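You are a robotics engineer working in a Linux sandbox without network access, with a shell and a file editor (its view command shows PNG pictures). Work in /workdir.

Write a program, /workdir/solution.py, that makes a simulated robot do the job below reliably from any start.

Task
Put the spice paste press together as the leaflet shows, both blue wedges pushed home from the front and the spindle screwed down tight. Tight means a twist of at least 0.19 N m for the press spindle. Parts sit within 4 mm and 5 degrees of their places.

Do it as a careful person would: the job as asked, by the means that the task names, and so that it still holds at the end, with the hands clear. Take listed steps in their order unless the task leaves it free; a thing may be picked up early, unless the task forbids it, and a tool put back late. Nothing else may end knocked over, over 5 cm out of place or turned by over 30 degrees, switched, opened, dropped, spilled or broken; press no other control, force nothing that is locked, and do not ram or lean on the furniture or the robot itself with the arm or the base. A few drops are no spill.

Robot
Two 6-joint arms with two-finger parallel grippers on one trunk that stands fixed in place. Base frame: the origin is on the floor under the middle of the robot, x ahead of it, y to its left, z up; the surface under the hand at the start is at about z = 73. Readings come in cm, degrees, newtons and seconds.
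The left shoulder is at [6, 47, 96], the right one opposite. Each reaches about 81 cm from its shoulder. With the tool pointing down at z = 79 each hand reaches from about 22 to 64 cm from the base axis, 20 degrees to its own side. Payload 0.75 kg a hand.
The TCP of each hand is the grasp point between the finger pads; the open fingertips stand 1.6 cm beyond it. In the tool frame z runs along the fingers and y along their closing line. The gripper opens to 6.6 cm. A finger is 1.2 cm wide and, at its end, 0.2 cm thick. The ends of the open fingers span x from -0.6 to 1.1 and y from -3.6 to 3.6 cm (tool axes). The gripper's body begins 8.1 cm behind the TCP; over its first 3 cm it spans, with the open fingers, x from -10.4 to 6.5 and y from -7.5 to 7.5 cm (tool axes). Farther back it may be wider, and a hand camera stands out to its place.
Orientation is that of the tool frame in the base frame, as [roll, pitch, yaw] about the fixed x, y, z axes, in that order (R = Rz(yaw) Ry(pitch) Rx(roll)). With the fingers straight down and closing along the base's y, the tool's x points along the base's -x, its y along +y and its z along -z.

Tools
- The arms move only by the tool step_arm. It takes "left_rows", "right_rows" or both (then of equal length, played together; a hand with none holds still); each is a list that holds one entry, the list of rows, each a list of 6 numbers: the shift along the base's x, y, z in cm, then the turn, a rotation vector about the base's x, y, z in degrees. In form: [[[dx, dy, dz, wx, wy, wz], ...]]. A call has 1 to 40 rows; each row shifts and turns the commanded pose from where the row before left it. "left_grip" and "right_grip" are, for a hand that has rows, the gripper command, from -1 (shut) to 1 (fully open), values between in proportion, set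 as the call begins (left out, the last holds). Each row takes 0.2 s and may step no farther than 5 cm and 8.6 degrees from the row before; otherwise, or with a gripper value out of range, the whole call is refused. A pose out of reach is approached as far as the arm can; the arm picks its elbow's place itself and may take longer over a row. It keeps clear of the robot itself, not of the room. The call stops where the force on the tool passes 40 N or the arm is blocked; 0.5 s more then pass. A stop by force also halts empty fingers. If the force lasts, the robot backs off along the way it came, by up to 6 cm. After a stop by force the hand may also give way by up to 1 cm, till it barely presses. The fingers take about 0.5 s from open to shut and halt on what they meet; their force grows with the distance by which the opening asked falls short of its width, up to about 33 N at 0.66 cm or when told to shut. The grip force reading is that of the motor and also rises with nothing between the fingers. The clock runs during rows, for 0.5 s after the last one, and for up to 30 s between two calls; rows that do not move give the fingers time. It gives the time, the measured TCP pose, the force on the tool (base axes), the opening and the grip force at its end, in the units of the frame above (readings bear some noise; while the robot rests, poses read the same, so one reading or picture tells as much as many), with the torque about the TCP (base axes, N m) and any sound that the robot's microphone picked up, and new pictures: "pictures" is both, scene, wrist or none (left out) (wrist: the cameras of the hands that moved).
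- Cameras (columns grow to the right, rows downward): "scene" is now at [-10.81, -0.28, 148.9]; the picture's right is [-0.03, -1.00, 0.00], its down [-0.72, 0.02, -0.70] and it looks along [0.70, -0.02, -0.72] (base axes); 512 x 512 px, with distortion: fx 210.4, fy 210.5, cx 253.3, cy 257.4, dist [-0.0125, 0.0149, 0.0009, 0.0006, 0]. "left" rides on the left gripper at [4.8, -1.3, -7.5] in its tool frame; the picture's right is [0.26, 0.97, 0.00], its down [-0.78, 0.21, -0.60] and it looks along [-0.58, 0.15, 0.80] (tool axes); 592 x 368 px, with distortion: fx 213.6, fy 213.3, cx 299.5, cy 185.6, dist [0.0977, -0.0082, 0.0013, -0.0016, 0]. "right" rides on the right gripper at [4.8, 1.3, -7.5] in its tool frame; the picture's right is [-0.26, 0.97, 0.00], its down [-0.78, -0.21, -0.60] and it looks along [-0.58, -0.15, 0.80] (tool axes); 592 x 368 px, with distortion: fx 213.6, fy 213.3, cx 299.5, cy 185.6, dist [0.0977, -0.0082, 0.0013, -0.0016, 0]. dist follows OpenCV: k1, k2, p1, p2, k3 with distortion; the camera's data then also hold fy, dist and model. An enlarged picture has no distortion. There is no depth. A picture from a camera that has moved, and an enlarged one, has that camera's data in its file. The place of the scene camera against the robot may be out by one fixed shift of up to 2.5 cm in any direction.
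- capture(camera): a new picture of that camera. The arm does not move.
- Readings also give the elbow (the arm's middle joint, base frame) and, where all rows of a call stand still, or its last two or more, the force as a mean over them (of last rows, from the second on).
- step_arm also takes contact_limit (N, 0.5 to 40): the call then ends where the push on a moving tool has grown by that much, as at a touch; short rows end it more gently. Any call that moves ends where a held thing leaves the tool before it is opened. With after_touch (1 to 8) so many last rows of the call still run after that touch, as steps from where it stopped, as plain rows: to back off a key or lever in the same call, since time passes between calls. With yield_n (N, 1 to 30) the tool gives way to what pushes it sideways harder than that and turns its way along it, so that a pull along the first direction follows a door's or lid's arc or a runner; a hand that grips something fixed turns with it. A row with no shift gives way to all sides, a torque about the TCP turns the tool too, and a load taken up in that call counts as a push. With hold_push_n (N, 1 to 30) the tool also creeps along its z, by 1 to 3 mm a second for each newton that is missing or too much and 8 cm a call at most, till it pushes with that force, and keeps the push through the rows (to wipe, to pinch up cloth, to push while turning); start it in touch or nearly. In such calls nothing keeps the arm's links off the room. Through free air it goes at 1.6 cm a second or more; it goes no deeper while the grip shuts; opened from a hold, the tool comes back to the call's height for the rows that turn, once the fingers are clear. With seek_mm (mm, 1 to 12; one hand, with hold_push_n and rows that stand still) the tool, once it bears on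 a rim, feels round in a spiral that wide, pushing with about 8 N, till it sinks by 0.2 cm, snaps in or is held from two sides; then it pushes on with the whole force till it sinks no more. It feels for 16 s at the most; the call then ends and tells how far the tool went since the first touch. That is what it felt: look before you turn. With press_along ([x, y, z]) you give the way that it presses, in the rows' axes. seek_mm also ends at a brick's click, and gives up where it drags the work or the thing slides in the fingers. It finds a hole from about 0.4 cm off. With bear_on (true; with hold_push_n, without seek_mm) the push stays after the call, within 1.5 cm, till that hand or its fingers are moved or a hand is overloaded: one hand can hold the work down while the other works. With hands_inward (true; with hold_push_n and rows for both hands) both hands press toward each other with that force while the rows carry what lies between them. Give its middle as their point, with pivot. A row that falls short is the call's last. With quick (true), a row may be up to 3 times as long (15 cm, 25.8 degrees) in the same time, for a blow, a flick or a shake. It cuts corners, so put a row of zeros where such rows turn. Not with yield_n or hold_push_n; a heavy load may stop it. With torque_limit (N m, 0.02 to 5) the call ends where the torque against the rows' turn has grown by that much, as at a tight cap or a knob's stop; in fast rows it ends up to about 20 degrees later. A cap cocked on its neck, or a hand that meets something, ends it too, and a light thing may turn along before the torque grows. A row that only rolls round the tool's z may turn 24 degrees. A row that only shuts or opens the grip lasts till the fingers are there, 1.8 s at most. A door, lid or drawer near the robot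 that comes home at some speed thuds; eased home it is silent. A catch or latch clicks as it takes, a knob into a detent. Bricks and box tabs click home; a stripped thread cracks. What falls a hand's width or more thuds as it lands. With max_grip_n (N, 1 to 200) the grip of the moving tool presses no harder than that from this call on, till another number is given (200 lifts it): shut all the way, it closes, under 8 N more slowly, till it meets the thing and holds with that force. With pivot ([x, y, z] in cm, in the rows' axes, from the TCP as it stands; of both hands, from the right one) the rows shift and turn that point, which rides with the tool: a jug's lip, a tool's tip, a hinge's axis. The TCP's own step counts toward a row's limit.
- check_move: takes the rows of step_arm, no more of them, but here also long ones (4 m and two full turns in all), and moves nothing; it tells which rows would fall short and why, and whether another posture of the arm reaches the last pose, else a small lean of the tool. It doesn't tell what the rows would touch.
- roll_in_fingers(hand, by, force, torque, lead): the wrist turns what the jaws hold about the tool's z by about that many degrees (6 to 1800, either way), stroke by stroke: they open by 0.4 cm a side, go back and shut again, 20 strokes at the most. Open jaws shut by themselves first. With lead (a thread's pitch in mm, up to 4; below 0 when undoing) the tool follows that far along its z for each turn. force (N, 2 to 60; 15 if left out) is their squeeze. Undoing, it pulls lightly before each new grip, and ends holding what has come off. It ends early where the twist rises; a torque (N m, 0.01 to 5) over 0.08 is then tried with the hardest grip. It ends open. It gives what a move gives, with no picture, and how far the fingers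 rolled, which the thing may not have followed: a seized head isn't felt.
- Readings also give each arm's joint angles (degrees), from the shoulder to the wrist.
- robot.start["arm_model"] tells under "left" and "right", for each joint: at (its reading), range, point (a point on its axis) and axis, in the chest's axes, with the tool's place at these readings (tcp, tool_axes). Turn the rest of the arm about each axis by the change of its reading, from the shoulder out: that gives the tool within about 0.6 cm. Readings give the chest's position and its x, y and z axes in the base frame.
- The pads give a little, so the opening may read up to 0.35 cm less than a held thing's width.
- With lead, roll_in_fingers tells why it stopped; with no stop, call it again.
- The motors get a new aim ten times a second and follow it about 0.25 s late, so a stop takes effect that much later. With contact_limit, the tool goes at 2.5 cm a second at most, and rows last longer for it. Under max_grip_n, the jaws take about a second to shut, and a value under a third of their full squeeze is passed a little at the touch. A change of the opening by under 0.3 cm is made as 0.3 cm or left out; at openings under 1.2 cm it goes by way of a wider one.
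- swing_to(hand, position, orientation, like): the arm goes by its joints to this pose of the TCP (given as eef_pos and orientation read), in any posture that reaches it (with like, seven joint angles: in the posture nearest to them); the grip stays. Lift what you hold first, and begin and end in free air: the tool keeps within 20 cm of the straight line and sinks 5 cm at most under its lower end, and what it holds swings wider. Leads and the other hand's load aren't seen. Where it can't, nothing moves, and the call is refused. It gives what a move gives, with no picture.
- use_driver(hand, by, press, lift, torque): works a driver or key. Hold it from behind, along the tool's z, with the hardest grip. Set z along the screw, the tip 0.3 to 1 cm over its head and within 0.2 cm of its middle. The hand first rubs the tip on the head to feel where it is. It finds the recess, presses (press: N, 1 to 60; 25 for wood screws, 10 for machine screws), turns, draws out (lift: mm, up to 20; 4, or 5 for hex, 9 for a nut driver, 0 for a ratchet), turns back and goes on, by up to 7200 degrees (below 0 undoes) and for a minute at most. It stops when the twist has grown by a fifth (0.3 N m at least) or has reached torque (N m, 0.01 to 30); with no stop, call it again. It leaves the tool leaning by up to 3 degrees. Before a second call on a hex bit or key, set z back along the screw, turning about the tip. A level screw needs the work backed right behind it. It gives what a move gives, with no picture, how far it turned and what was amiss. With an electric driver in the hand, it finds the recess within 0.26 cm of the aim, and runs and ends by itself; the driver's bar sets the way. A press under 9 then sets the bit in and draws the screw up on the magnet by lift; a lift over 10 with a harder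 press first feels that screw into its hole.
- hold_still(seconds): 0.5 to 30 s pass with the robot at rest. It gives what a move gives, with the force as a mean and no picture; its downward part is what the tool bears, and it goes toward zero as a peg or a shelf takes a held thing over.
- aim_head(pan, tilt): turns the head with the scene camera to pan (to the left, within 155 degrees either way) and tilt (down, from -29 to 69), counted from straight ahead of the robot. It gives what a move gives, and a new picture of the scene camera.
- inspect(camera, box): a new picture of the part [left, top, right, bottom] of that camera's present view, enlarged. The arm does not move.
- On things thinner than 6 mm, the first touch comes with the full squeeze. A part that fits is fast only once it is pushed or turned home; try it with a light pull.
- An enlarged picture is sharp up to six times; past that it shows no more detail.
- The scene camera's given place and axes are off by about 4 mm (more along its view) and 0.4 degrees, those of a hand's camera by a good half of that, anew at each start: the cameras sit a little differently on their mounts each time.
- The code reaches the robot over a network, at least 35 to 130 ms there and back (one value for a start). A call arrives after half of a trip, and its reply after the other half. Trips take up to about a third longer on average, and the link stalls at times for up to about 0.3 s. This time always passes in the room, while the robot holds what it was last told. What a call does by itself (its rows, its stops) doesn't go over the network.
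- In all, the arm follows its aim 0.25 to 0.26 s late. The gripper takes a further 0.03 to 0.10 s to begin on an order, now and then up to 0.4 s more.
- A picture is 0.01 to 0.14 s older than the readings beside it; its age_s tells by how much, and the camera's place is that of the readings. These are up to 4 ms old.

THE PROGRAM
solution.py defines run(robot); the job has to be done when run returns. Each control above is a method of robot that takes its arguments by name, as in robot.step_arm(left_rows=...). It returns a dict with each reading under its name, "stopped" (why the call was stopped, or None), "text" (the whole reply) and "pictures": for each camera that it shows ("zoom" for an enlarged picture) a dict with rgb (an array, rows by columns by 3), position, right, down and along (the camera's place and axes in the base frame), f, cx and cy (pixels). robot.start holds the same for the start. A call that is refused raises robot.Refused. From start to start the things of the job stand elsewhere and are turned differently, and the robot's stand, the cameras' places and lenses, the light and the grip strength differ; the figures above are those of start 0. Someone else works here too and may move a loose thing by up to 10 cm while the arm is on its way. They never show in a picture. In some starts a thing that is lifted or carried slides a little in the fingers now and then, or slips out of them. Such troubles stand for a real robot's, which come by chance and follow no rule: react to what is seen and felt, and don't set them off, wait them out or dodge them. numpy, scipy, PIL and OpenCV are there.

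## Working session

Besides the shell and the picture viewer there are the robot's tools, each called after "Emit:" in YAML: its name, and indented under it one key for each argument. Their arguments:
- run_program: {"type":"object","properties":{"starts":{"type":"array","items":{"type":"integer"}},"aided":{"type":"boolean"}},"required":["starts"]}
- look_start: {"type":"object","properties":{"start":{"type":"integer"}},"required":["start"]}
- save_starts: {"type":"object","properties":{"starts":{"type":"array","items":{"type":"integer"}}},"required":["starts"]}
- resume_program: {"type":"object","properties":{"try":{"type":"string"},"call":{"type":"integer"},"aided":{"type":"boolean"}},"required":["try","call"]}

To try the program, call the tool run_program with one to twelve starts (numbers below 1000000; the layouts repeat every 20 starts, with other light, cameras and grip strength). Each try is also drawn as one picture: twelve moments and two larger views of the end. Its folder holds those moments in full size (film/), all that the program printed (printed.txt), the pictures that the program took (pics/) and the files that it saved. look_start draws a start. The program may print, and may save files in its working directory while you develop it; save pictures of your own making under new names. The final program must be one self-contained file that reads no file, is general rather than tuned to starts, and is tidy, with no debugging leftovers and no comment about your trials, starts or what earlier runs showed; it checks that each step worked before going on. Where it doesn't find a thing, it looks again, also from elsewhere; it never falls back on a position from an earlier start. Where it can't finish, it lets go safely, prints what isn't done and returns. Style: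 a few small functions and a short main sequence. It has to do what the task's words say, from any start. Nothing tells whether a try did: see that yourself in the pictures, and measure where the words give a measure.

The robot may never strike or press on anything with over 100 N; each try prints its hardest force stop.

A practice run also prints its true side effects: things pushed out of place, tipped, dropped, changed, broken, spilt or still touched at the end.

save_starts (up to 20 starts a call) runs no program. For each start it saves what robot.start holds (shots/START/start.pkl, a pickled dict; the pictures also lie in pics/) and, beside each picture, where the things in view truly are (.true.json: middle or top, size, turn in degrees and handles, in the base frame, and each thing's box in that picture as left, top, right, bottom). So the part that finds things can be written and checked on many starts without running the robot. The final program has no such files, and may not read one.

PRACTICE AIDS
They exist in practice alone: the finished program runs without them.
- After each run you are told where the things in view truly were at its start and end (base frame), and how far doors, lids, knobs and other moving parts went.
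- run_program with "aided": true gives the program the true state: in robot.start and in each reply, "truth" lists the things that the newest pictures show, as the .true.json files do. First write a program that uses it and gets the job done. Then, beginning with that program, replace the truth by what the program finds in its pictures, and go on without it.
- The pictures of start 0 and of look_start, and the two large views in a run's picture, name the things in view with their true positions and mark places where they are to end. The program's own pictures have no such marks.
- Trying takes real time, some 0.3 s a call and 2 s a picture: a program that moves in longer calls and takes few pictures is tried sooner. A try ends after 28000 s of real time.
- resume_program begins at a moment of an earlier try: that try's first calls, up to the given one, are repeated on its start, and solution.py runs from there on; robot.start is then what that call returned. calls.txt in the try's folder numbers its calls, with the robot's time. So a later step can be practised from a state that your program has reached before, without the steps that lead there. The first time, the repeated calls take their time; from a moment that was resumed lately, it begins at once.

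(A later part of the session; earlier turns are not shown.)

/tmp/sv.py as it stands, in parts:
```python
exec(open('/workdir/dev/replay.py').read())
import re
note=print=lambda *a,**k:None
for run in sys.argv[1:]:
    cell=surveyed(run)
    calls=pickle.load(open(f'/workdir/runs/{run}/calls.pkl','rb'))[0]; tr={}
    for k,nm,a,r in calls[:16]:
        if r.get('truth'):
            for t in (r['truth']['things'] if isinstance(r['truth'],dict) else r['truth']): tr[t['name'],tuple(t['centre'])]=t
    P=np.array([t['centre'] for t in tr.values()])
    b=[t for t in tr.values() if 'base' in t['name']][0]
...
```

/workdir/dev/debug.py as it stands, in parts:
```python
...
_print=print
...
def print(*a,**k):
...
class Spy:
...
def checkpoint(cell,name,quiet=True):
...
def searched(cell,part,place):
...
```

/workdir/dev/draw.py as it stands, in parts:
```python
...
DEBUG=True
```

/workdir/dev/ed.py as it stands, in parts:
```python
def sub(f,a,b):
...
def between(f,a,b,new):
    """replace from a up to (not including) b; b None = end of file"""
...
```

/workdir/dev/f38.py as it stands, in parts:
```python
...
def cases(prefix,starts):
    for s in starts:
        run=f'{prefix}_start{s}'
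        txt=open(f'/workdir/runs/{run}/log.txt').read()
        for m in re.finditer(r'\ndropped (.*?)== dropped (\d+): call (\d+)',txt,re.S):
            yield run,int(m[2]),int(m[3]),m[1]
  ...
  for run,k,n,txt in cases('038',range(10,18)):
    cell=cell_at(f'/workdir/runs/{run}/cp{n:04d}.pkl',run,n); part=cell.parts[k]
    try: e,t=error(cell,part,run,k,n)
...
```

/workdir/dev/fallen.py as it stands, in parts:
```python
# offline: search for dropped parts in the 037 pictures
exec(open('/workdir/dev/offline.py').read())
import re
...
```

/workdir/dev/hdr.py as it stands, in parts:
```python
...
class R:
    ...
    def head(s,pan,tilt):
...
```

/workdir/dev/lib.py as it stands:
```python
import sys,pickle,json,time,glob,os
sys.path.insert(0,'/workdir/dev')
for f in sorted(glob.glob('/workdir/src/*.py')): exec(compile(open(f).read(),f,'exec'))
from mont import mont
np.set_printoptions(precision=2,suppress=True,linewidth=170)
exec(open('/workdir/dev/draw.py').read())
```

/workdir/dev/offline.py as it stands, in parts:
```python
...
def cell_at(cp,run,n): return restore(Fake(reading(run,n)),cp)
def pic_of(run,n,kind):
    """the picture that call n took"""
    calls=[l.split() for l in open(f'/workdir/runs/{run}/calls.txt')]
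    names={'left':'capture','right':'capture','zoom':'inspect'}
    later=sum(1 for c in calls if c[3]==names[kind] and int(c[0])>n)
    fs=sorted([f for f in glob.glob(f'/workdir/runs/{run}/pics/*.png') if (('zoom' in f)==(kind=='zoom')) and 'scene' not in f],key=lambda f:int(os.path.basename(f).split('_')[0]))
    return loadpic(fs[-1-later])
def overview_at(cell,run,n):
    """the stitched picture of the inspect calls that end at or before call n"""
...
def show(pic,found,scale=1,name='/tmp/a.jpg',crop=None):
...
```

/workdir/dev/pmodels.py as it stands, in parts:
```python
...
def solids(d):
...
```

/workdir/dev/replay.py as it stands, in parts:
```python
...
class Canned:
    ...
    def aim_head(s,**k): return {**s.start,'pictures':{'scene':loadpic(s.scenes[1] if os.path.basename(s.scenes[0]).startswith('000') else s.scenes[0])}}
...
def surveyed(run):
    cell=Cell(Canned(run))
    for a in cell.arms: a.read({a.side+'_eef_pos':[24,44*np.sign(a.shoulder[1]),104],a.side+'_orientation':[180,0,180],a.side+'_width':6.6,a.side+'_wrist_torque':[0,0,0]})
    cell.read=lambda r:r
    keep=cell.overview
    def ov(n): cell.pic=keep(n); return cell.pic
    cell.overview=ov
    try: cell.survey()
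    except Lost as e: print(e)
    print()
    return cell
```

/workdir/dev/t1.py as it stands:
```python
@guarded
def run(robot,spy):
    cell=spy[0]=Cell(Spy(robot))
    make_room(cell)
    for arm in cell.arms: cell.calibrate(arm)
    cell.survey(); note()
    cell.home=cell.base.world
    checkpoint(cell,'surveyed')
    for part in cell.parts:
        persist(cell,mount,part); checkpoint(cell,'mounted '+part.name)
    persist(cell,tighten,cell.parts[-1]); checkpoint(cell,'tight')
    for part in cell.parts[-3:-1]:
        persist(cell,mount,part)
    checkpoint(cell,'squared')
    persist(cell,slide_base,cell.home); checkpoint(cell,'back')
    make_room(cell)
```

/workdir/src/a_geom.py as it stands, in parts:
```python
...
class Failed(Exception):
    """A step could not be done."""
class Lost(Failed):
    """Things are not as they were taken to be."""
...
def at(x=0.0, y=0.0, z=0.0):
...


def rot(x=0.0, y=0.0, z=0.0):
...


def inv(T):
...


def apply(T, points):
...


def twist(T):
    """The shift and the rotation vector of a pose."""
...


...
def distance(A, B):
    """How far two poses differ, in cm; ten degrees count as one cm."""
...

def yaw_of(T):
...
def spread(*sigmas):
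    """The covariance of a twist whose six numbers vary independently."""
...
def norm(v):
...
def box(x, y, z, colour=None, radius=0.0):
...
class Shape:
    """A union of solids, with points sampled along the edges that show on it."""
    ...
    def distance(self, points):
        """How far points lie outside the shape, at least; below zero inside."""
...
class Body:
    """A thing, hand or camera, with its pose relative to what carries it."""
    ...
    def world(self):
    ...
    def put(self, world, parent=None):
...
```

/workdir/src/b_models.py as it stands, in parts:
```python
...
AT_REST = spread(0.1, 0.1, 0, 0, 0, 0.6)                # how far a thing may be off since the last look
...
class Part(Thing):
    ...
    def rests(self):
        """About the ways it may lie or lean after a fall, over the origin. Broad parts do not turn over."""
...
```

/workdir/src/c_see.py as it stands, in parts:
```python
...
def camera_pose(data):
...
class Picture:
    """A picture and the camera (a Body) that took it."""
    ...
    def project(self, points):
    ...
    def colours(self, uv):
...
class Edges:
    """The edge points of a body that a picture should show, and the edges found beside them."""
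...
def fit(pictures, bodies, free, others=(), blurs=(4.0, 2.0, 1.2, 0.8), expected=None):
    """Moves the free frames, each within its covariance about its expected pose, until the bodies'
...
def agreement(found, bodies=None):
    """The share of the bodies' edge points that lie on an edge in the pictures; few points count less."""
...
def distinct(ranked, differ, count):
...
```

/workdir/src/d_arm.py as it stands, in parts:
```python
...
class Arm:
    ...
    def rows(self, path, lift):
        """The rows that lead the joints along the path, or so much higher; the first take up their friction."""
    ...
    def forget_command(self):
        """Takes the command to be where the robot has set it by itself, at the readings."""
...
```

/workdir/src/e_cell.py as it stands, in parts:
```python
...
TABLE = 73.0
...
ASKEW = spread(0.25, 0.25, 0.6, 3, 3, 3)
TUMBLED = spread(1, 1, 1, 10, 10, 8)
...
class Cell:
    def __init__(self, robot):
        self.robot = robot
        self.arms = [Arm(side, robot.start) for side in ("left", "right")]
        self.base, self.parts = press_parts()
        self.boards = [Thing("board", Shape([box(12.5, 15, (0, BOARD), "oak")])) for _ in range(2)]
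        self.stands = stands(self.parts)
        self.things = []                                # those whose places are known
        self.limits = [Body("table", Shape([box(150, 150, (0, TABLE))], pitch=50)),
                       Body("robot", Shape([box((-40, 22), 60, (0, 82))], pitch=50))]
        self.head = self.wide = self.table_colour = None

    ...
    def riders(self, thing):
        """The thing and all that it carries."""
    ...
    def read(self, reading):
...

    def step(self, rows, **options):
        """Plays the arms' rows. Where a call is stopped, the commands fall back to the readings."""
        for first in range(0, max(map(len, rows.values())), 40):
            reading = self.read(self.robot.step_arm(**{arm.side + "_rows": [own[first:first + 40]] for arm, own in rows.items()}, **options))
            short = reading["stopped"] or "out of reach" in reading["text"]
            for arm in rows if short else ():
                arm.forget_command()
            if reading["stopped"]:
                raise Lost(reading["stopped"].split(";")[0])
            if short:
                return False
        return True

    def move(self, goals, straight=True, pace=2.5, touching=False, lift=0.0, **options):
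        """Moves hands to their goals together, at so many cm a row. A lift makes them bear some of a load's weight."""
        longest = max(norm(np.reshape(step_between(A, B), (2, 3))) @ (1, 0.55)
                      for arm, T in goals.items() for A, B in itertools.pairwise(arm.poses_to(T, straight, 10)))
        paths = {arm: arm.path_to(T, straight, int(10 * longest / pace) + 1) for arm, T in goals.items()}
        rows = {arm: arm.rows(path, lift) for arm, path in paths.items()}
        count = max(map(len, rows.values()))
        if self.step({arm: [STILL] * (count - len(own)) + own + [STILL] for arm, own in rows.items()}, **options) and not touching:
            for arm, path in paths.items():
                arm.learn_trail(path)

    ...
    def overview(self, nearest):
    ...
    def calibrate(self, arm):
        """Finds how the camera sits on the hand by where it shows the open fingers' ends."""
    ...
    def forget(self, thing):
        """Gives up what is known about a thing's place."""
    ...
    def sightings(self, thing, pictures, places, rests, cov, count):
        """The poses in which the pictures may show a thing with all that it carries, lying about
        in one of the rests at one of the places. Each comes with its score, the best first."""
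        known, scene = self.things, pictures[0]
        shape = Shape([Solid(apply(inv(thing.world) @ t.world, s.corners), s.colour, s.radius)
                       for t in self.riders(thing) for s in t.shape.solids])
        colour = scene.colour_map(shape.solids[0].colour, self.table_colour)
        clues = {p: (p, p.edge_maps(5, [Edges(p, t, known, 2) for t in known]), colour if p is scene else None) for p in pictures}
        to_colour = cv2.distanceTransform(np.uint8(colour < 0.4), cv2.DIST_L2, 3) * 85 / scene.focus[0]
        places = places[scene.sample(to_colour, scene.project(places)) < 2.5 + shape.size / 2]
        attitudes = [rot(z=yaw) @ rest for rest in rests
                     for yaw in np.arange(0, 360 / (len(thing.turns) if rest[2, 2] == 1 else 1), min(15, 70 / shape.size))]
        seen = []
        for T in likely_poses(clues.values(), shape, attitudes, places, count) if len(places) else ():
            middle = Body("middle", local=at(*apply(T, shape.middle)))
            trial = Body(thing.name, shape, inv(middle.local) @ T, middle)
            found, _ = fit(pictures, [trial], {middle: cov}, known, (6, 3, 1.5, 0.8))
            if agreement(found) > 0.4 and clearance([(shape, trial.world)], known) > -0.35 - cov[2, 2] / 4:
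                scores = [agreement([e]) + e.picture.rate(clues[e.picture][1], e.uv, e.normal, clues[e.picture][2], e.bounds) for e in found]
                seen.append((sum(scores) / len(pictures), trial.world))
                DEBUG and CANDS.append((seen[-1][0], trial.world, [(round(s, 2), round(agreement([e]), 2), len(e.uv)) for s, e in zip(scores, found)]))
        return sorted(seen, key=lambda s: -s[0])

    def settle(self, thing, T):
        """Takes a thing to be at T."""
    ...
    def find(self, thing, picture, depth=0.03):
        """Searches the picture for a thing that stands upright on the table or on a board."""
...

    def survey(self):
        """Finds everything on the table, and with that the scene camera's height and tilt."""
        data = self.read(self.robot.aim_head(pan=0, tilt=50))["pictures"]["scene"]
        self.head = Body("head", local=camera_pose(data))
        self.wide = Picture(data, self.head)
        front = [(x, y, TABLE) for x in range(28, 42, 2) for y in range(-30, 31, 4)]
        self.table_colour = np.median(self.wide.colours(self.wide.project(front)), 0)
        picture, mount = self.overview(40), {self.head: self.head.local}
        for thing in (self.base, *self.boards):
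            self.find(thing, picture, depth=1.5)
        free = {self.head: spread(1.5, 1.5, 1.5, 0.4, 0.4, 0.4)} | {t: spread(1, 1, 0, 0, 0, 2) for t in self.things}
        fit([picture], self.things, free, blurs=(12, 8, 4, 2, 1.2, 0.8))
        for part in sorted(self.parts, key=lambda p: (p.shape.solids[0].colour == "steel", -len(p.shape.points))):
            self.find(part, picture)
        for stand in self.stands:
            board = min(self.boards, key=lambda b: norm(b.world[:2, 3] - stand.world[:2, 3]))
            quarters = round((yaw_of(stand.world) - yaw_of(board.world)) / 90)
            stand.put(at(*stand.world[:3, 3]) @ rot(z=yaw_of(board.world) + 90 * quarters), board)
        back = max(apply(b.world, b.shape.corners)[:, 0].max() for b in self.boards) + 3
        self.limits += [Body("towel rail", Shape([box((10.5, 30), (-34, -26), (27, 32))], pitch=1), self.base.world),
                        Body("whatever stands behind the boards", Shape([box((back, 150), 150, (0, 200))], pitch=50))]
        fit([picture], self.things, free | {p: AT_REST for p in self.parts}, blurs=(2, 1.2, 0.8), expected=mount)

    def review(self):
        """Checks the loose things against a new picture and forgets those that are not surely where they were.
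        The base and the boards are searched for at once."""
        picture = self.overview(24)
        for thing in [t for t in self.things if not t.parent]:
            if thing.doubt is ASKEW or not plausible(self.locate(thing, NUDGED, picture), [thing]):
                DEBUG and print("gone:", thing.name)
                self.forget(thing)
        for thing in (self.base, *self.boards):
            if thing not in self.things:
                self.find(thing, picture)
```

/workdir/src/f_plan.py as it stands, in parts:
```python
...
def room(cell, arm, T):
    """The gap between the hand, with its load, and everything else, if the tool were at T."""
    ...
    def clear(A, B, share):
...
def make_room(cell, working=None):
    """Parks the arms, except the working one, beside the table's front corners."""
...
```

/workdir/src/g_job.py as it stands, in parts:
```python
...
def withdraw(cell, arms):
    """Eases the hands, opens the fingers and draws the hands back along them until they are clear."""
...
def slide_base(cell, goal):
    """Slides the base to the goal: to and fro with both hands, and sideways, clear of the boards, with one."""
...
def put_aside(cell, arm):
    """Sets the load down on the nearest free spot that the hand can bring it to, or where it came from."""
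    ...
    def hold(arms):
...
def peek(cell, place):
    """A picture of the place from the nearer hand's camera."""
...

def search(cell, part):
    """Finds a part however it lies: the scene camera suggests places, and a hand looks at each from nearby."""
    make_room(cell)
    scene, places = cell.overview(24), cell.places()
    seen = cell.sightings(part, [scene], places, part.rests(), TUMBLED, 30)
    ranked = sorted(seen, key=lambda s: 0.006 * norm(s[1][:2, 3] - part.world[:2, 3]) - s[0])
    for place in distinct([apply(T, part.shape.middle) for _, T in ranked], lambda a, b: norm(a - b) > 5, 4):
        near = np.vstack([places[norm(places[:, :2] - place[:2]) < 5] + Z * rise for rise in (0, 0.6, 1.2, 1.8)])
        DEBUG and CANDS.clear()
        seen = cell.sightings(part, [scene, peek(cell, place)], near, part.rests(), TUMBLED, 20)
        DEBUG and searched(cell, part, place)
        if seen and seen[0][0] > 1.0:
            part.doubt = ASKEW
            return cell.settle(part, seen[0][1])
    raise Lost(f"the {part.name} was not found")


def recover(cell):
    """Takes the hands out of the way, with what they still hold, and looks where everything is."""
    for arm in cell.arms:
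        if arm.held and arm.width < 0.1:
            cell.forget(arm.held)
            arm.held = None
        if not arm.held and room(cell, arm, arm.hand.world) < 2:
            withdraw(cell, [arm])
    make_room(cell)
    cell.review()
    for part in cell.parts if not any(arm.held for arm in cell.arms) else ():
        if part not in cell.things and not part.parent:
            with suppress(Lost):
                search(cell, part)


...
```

```bash
cd /workdir; python3 - <<'EOF'
exec(open('/workdir/dev/ed.py').read())
open('/workdir/'+A,'a').write('''

def at_rest(shape, T, bodies):
    """Whether the shape could lie like that: sunk in none of the bodies, its middle over where it touches them."""
    probes = apply(T, shape.probes)
    gaps = np.min([body.shape.distance(apply(inv(body.world), probes)) for body in bodies], 0)
    around = np.array([apply(rot(z=angle), X) for angle in range(0, 360, 30)])
    reach = (probes[gaps < 0.7] - apply(T, shape.middle)) @ around.T
    return gaps.min() > -0.7 and reach.max(0, initial=-1).min() > -0.5
''')
sub(E,'''        attitudes = [rot(z=yaw) @ rest''','''        for twin in (t for t in known if t.name == thing.name):
            places = places[norm(places[:, :2] - twin.world[:2, 3]) > shape.size / 2]
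        attitudes = [rot(z=yaw) @ rest''')
between(G,'def search(cell, part):','def recover(cell)','''def search(cell, part):
    """Finds a part however it lies: the scene camera suggests places, and a hand looks at each from nearby."""
    def poses(pictures, places, count):
        seen = cell.sightings(part, pictures, places, part.rests(), TUMBLED, count)
        return [(score, T) for score, T in seen if at_rest(part.shape, T, [cell.table, *cell.things])]

    make_room(cell)
    scene, places = cell.overview(24), cell.places()
    ranked = sorted(poses([scene], places, 40), key=lambda s: 0.006 * norm(s[1][:2, 3] - part.world[:2, 3]) - s[0])
    for place in distinct([apply(T, part.shape.middle) for _, T in ranked], lambda a, b: norm(a - b) > 5, 4):
        near = np.vstack([places[norm(places[:, :2] - place[:2]) < 5] + Z * rise for rise in (0, 0.6, 1.2, 1.8)])
        DEBUG and CANDS.clear()
        seen = poses([scene, peek(cell, place)], near, 20)
        DEBUG and searched(cell, part, place)
        if seen and seen[0][0] > 1.08:
            part.doubt = ASKEW
            return cell.settle(part, seen[0][1])
    raise Lost(f"the {part.name} was not found")


''')
sub(E,'''        self.limits = [Body("table", Shape([box(150, 150, (0, TABLE))], pitch=50)),
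                       Body("robot", Shape([box((-40, 22), 60, (0, 82))], pitch=50))]''','''        self.table = Body("table", Shape([box(150, 150, (0, TABLE))], pitch=50))
        self.limits = [self.table, Body("robot", Shape([box((-40, 22), 60, (0, 82))], pitch=50))]''')
EOF
tail -c 900 src/a_geom.py; head -c 300 src/b_models.py; sleep 20
(OMP_NUM_THREADS=1 python3 /tmp/sv.py 035_start2{0,1,2,3,4,5,6,7,8,9} > /tmp/sv1.txt 2>&1 &) ; OMP_NUM_THREADS=1 python3 /tmp/sv.py 036_start3{0,1,2,3,4,5,6,7,8,9}; sleep 10; cat /tmp/sv1.txt
```

```text
s and the bodies."""
    gap = 3.0
    for (shape, T), body in itertools.product(shapes, bodies):
        across = inv(body.world) @ T
        if body.shape.distance(apply(across, [shape.middle]))[0] < shape.size + gap:
            gap = min(gap, body.shape.distance(apply(across, shape.probes)).min(),
                      shape.distance(apply(inv(across), body.shape.probes)).min())
    return gap


def at_rest(shape, T, bodies):
    """Whether the shape could lie like that: sunk in none of the bodies, its middle over where it touches them."""
    probes = apply(T, shape.probes)
    gaps = np.min([body.shape.distance(apply(inv(body.world), probes)) for body in bodies], 0)
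    around = np.array([apply(rot(z=angle), X) for angle in range(0, 360, 30)])
    reach = (probes[gaps < 0.7] - apply(T, shape.middle)) @ around.T
    return gaps.min() > -0.7 and reach.max(0, initial=-1).min() > -0.5


# ---------------------------------------------------------------- the press and the hands
# Each part is drawn as it sits in the press: x to the back, y to the left, origin under its middle.

def base_shape():
    def cleat(x, y):
        return loft([(x, y, 3.4), (x, y, 3.95), (np.add(x, (0.2, -036_start30 18 max err 0.26 [[56.8, -24.0], [58.0, 36.5]]
036_start31 18 max err 0.26 [[62.5, -29.8], [62.8, 31.5]]
036_start32 18 max err 0.22 [[57.8, 31.1], [58.0, -27.5]]
036_start33 18 max err 0.33 [[57.7, 26.6], [58.0, -35.6]]
036_start34 18 max err 0.25 [[62.8, 31.5], [63.0, -31.5]]
036_start35 18 max err 0.28 [[58.0, -27.5], [57.7, 31.6]]
036_start36 18 max err 0.20 [[57.8, -27.6], [58.0, 31.5]]
036_start37 18 max err 0.41 [[62.6, 31.6], [62.2, -32.0]]
036_start38 18 max err 0.26 [[58.0, 31.5], [57.7, -27.6]]
036_start39 18 max err 0.13 [[57.9, 31.5], [57.9, -27.5]]
035_start20 18 max err 0.34 [[58.1, 31.5], [57.2, -28.2]]
035_start21 18 max err 0.38 [[58.1, 26.5], [57.4, -36.5]]
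035_start22 18 max err 0.17 [[57.6, -27.8], [57.9, 31.5]]
035_start23 18 max err 0.28 [[57.5, -26.7], [57.7, 36.5]]
035_start24 18 max err 0.35 [[62.3, -29.3], [62.7, 31.6]]
035_start25 18 max err 0.17 [[57.0, -28.2], [57.8, 31.5]]
035_start26 18 max err 0.13 [[58.4, 34.3], [57.9, -27.5]]
035_start27 18 max err 0.19 [[62.8, 26.6], [62.5, -34.5]]
035_start28 18 max err 0.22 [[61.9, -31.1], [62.8, 31.5]]
035_start29 18 max err 0.18 [[57.6, -24.7], [57.8, 36.5]]
```

```bash
cd /workdir; cat > /tmp/v.py <<'EOF'
exec(open('/workdir/dev/replay.py').read())
cell=surveyed('035_start26'); p=cell.pic
print([twist(b.world) for b in cell.boards], twist(cell.base.world))
found=[Edges(p,t,cell.things) for t in cell.boards]
print([agreement([e]) for e in found])
for s,T,per in CANDS[:24]: print(round(s,2),twist(T),per)
show(p,found,1000/p.extent[0])
EOF
python3 /tmp/v.py
```

```text
base 1.17 board 1.53 board 1.52 mould 1.34 spind 1.2 beam 1.42 red b 1.37 red b 1.27 black 1.29 black 1.25 wedge 1.49 wedge 1.42 press 1.17 long  1.2 short 1.06 
[array([59.83, 35.11, 73.  , -0.  , -0.  ,  0.47]), array([ 59.26, -26.69,  73.  ,   0.  ,  -0.  ,   0.01])] [53.39  2.86 73.    0.   -0.   -0.  ]Traceback (most recent call last):
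  File "/tmp/v.py", line 5, in <module>
    print([agreement([e]) for e in found])
           ~~~~~~~~~^^^^^
  File "/workdir/src/c_see.py", line 206, in agreement
    weights = [e.misses(0.8)[1] for e in found if bodies is None or e.body in bodies]
               ~~~~~~~~^^^^^
  File "/workdir/src/c_see.py", line 160, in misses
    gap = self.offsets - ((uv - self.uv) * self.normal).sum(1)[:, None]
          ^^^^^^^^^^^^
AttributeError: 'Edges' object has no attribute 'offsets'
```

View /tmp/a.jpg

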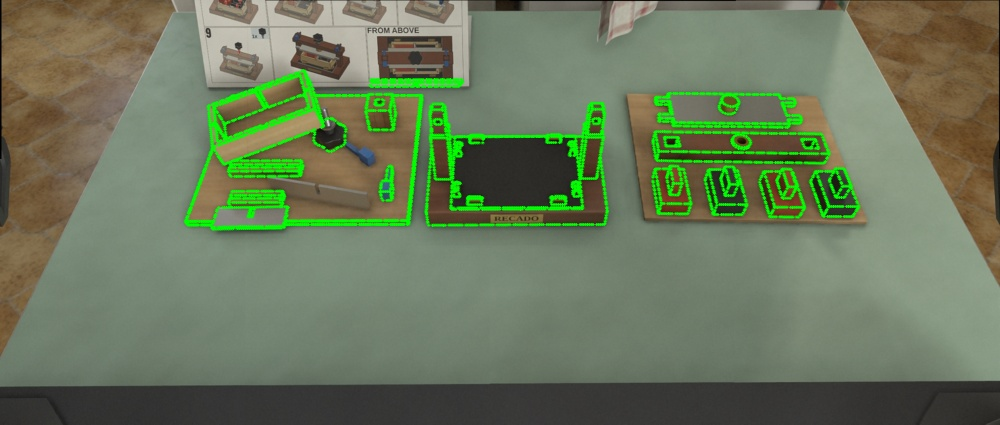

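```bash
cd /workdir; sed -i 's/^print(\[agreement.*$//' /tmp/v.py; sed -i 's/CANDS\[:24\]/[c for c in CANDS if abs(c[1][1,3])>15][:20]/' /tmp/v.py; python3 /tmp/v.py
```

```text
base 1.17 board 1.53 board 1.52 mould 1.34 spind 1.2 beam 1.42 red b 1.37 red b 1.27 black 1.29 black 1.25 wedge 1.49 wedge 1.42 press 1.17 long  1.2 short 1.06 
[array([59.83, 35.11, 73.  , -0.  , -0.  ,  0.47]), array([ 59.26, -26.69,  73.  ,   0.  ,  -0.  ,   0.01])] [53.39  2.86 73.    0.   -0.   -0.  ]
1.52 [  59.95   35.13   73.78    0.      0.   -179.47] [(np.float64(1.52), np.float64(0.66), 462)]
1.52 [59.95 35.13 73.78  0.   -0.    0.52] [(np.float64(1.52), np.float64(0.65), 460)]
1.52 [ 59.42 -26.67  73.7    0.    -0.    -0.08] [(np.float64(1.52), np.float64(0.7), 462)]
1.52 [ 59.42 -26.68  73.7   -0.    -0.   179.92] [(np.float64(1.52), np.float64(0.7), 460)]
1.06 [62.69 37.89 73.43  0.   -0.   90.47] [(np.float64(1.06), np.float64(0.48), 442)]
0.84 [ 70.19 -26.84  73.5    0.    -0.   179.45] [(np.float64(0.84), np.float64(0.4), 418)]
1.14 [ 63.88 -24.65  71.11  -0.     0.    89.75] [(np.float64(1.14), np.float64(0.59), 425)]
1.52 [59.94 35.13 73.79  0.   -0.    0.53] [(np.float64(1.52), np.float64(0.66), 462)]
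1.52 [59.94 35.13 73.79  0.   -0.    0.52] [(np.float64(1.52), np.float64(0.66), 463)]
1.53 [  59.95   35.13   73.78    0.      0.   -179.48] [(np.float64(1.53), np.float64(0.66), 462)]
1.52 [ 59.42 -26.67  73.7    0.    -0.    -0.08] [(np.float64(1.52), np.float64(0.7), 462)]
1.52 [ 59.42 -26.68  73.7   -0.    -0.   179.92] [(np.float64(1.52), np.float64(0.7), 460)]
0.84 [ 70.19 -26.84  73.5    0.    -0.   179.45] [(np.float64(0.84), np.float64(0.4), 418)]
1.14 [ 63.88 -24.65  71.11  -0.     0.    89.75] [(np.float64(1.14), np.float64(0.59), 425)]
1.52 [ 59.41 -26.67  73.7    0.    -0.    -0.07] [(np.float64(1.52), np.float64(0.7), 458)]
1.51 [ 59.45 -26.7   73.66  -0.    -0.   179.96] [(np.float64(1.51), np.float64(0.69), 460)]
1.02 [ 64.74 -31.24  70.01  -0.    -0.    89.97] [(np.float64(1.02), np.float64(0.46), 427)]
1.52 [ 59.41 -26.67  73.71   0.    -0.    -0.05] [(np.float64(1.52), np.float64(0.7), 455)]
1.01 [ 61.05 -26.81  73.42   0.     0.   179.8 ] [(np.float64(1.01), np.float64(0.48), 446)]
1.33 [66.02 41.19 73.8   0.   -0.    0.42] [(np.float64(1.33), np.float64(0.71), 467)]
```

View /tmp/a.jpg

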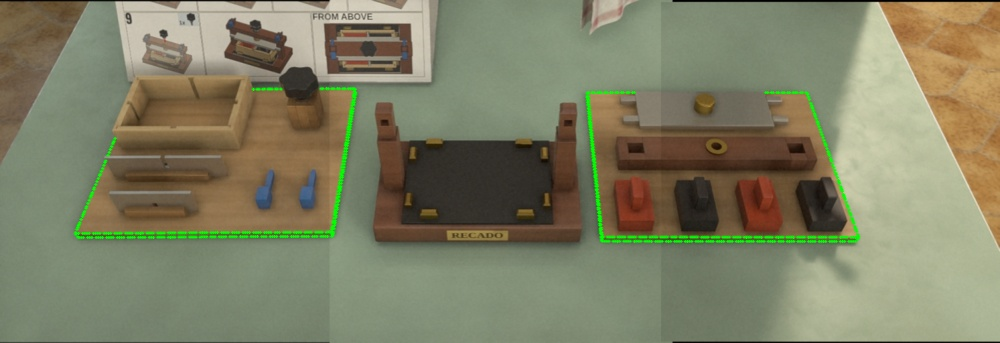

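```bash
cd /workdir; python3 - <<'EOF'
exec(open('/workdir/dev/ed.py').read())
between(E,'    def survey(self):','    def review(self):','''    def survey(self, pan):
        """Finds what stands on the table, and with that the scene camera's height and tilt."""
        data = self.read(self.robot.aim_head(pan=pan, tilt=50))["pictures"]["scene"]
        self.head, self.things = Body("head", local=camera_pose(data)), []
        self.wide = Picture(data, self.head)
        front = [(x, y, TABLE) for x in range(28, 42, 2) for y in range(-30, 31, 4)]
        self.table_colour = np.median(self.wide.colours(self.wide.project(front)), 0)
        picture, mount = self.overview(40), {self.head: self.head.local}
        for thing in (self.base, *self.boards):
            self.find(thing, picture, depth=1.5)
        free = {self.head: spread(1.5, 1.5, 1.5, 0.4, 0.4, 0.4)} | {t: spread(1, 1, 0, 0, 0, 2) for t in self.things}
        fit([picture], self.things, free, blurs=(12, 8, 4, 2, 1.2, 0.8))
        for part in sorted(self.parts, key=lambda p: (p.shape.solids[0].colour == "steel", -len(p.shape.points))):
            with suppress(Lost):
                self.find(part, picture)
        fit([picture], self.things, free | {p: AT_REST for p in self.parts}, blurs=(2, 1.2, 0.8), expected=mount)
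        back = max(apply(b.world, b.shape.corners)[:, 0].max() for b in self.boards) + 3
        self.limits += [Body("towel rail", Shape([box((10.5, 30), (-34, -26), (27, 32))], pitch=1), self.base.world),
                        Body("whatever stands behind the boards", Shape([box((back, 150), 150, (0, 200))], pitch=50))]
        self.home = self.base.world

    def leave_stand(self, stand):
        """Takes a stand, which was found together with its part, to be fixed square on its board."""
        board = min(self.boards, key=lambda b: norm(b.world[:2, 3] - stand.world[:2, 3]))
        quarters = round((yaw_of(stand.world) - yaw_of(board.world)) / 90)
        stand.put(at(*stand.world[:3, 3]) @ rot(z=yaw_of(board.world) + 90 * quarters), board)

''')
sub(E,"self.head = self.wide = self.table_colour = None","self.head = self.wide = self.table_colour = self.home = None")
between(E,'    def step(self, rows','    def move(self','''    def step(self, rows, **options):
        """Plays the arms' rows, and gives whether they were all in reach. If not, or if the robot stops,
        the commands fall back to the readings."""
        for first in range(0, max(map(len, rows.values())), 40):
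            try:
                reading = self.read(self.robot.step_arm(**{arm.side + "_rows": [own[first:first + 40]] for arm, own in rows.items()}, **options))
            except self.robot.Refused as refusal:
                reading = {"stopped": str(refusal)}
            short = reading["stopped"] or "out of reach" in reading["text"]
            for arm in rows if short else ():
                arm.forget_command()
            if reading["stopped"]:
                raise Lost(reading["stopped"].split(";")[0])
            if short:
                return False
        return True

''')
sub(G,"        return [(score, T) for score, T in seen if at_rest(part.shape, T, [cell.table, *cell.things])]",
"        in_stand = len(cell.riders(part)) > 1\n        return [(score, T) for score, T in seen if in_stand or at_rest(part.shape, T, [cell.table, *cell.things])]")
between(G,'def recover(cell):',None,'''def retreat(cell):
    """Parks the hands, with what they still hold."""
    for arm in cell.arms:
        dropped = arm.held and arm.width < 0.1
        if dropped:
            cell.forget(arm.held)
            arm.held = None
        if dropped or (not arm.held and room(cell, arm, arm.hand.world) < 2):
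            withdraw(cell, [arm])
    make_room(cell)


def recover(cell):
    """Takes the hands out of the way and looks where everything is."""
    retreat(cell)
    cell.review()
    for part in cell.parts if not any(arm.held for arm in cell.arms) else ():
        if part not in cell.things and not part.parent:
            with suppress(Lost):
                search(cell, part)


def persist(cell, step, *arguments):
    """Does a step; where it goes wrong, looks again and starts it anew."""
    for attempt in range(6):
        try:
            if attempt:
                recover(cell)
            return step(cell, *arguments)
        except Lost as trouble:
            print("Looking again:", trouble)
            DEBUG and checkpoint(cell, "lost", False)
    raise Failed("it went wrong again and again")


def look_around(cell):
    """Parks the hands, calibrates their cameras and surveys the table, with the head turned if need be."""
    for pan in (0, 15, -15):
        with suppress(Lost):
            make_room(cell)
            for arm in cell.arms:
                cell.calibrate(arm)
            return cell.survey(pan)
    raise Failed("the press and the boards were not found")


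def find_the_rest(cell):
    """Searches from nearby for the parts that the survey has missed."""
    for part in cell.parts:
        if part not in cell.things:
            search(cell, part)
    for stand in cell.stands:
        cell.leave_stand(stand)


def put_back(cell):
    slide_base(cell, cell.home)


def let_go(cell):
    """Sets down whatever the hands hold, and parks them."""
    for arm in cell.arms:
        if arm.held:
            put_aside(cell, arm)
    retreat(cell)


def run(robot):
    cell = Cell(robot)
    *_, right_wedge, left_wedge, spindle = cell.parts
    to_do = [("find the parts", find_the_rest),
             *((f"fit the {part.name}", mount, part) for part in cell.parts),
             ("screw the spindle down tight", tighten, spindle),
             *(("press the wedge home again", mount, wedge) for wedge in (right_wedge, left_wedge)),
             ("slide the press back to where it stood", put_back)]
    try:
        look_around(cell)
        while to_do:
            persist(cell, *to_do[0][1:])
            DEBUG and checkpoint(cell, to_do[0][0])
            to_do.pop(0)
        print("The press is put together.")
    except Failed as trouble:
        print(f"Giving up: {trouble}. Not done:", "; ".join(step[0] for step in to_do))
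    try:
        persist(cell, let_go)
    except Failed:
        print("The hands could not be parked.")
''')
open('/workdir/dev/t1.py','w').write('''real_run=run
_init=Cell.__init__
@guarded
def run(robot,spy):
    def init(self,r): _init(self,r); spy[0]=self
    Cell.__init__=init
    real_run(Spy(robot))
''')
sub('dev/replay.py',"    try: cell.survey()\n","    try:\n        cell.survey(0)\n        for s in cell.stands: cell.leave_stand(s)\n")
sub('dev/t4.py',"    make_room(cell)\n    for arm in cell.arms: cell.calibrate(arm)\n    cell.survey(); note()\n    cell.home=cell.base.world\n","    look_around(cell); find_the_rest(cell); note()\n")
EOF
grep -n "DEBUG" src/a_geom.py dev/draw.py dev/lib.py | head; cat dev/draw.py; python3 dev/build.py dev/t1.py; python3 /tmp/sv.py 036_start30 036_start31
```

```text
dev/draw.py:12:DEBUG=True
def draw(pic,edges,scale=2,rgb=None,gamma=0.8):
    im=(np.clip((pic.rgb if rgb is None else rgb)/255.,0,1)**gamma*255).astype(np.uint8)
    im=cv2.resize(im,None,fx=scale,fy=scale,interpolation=cv2.INTER_CUBIC)
    for e in edges:
        if e.picture is not pic or not len(e.points): continue
        uv=pic.project(apply(e.body.world,e.points))
        w=e.misses(0.8)[1] if hasattr(e,'offsets') else np.ones(len(uv))
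        for p,k in zip((uv+0.5)*scale-0.5,w):
            cv2.circle(im,(int(p[0]*8),int(p[1]*8)),7,(0,255,0) if k>0.5 else (255,0,255),-1,cv2.LINE_AA,3)
    return im
NAMES={'paste press base':('base',90),'mould frame':('frame',90),'long divider':('long',90),'short divider':('short',0),'red press block':('red',90),'black press block':('black',90),'pressure plate':('plate',90),'press beam':('beam',90),'locking wedge':('wedge',90),'press spindle':('spindle',90),'parts board':('board',90)}
DEBUG=True
1883 lines
036_start30 18 max err 0.26 [[56.8, -24.0], [58.0, 36.5]]
036_start31 18 max err 0.26 [[62.5, -29.8], [62.8, 31.5]]
```

```bash
cd /workdir; cat > /tmp/rb.py <<'EOF'
exec(open('/workdir/dev/offline.py').read())
import re
note=lambda *a,**k:None
for run in [f'036_start3{k}' for k in range(10)]+[f'035_start2{k}' for k in range(10)]:
    txt=open(f'/workdir/runs/{run}/log.txt').read()
    calls=[l.split() for l in open(f'/workdir/runs/{run}/calls.txt')]
    ins={int(c[0]) for c in calls if c[3]=='inspect'}
    for n in map(int,re.findall(r'== lost: call (\d+)',txt)[-2:]):
        nxt=[k for k in sorted(ins) if k>n and all(k-j in ins for j in range(5)) and k+1 not in ins]
        if not nxt or nxt[0]>n+40: continue
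        try: cell=cell_at(f'/workdir/runs/{run}/cp{n:04d}.pkl',run,n)
        except Exception as e: _print(run,repr(e)); continue
        cnt=len(cell.riders(cell.base))
        if cnt<3: continue
        p=overview_at(cell,run,nxt[0]); old=cell.base.world; cell.forget(cell.base); t=time.time()
        seen=cell.sightings(cell.base,[p],cell.places(),[cell.base.upright],spread(1,1,0.03,0,0,8),10)
        _print(run,n,cnt,[(round(s,2),twist(inv(old)@T)[[0,1,5]].round(1).tolist()) for s,T in seen[:2]],round(time.time()-t))
EOF
python3 /tmp/rb.py
```

```text
036_start30 297 6 [(np.float64(1.15), [-0.0, -0.0, 0.0]), (np.float64(1.15), [-0.0, -0.0, 0.0])] 6
036_start30 436 8 [(np.float64(1.13), [-0.1, -0.0, -0.1]), (np.float64(1.13), [-0.1, -0.0, -0.1])] 7
036_start36 224 4 [(np.float64(1.16), [-0.1, 0.0, -0.0]), (np.float64(1.16), [-0.1, 0.0, -0.0])] 5
036_start36 344 6 [(np.float64(1.17), [-0.1, 0.0, -0.0]), (np.float64(1.17), [-0.1, 0.0, -0.0])] 6
035_start20 635 5 [(np.float64(1.22), [-0.1, -0.0, -0.0]), (np.float64(1.22), [-0.1, -0.0, -0.0])] 5
035_start20 1241 13 [(np.float64(1.08), [-0.2, 0.1, 0.2]), (np.float64(1.05), [-0.2, 0.1, 0.5])] 11
035_start21 682 11 [(np.float64(1.1), [-0.0, 0.0, -0.0]), (np.float64(1.1), [-0.0, 0.0, -0.0])] 9
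035_start22 283 6 [(np.float64(1.11), [-0.0, -0.0, 0.0]), (np.float64(1.11), [-0.0, -0.0, 0.0])] 6
035_start24 192 4 [(np.float64(1.19), [-0.0, -0.0, -0.0]), (np.float64(1.19), [-0.0, -0.0, -0.0])] 6
035_start25 473 8 [(np.float64(1.17), [-2.8, -6.1, 0.5]), (np.float64(1.17), [-2.8, -6.1, 0.5])] 6
035_start25 474 8 [(np.float64(1.17), [-2.8, -6.1, 0.5]), (np.float64(1.17), [-2.8, -6.1, 0.5])] 6
035_start26 808 13 [(np.float64(1.1), [-0.1, 0.0, -0.0]), (np.float64(1.1), [-0.1, 0.0, -0.0])] 9
035_start27 527 7 [(np.float64(0.76), [-0.1, -0.0, -0.0]), (np.float64(0.75), [-0.1, -0.0, 180.0])] 6
035_start28 564 11 [(np.float64(1.08), [-0.0, -0.0, -0.1]), (np.float64(1.08), [-0.0, -0.0, -0.1])] 7
035_start29 429 8 [(np.float64(1.09), [-0.1, 0.0, -0.0]), (np.float64(1.09), [-0.1, 0.0, -0.0])] 7
035_start29 430 8 [(np.float64(1.09), [-0.1, 0.0, -0.0]), (np.float64(1.09), [-0.1, 0.0, -0.0])] 7
```

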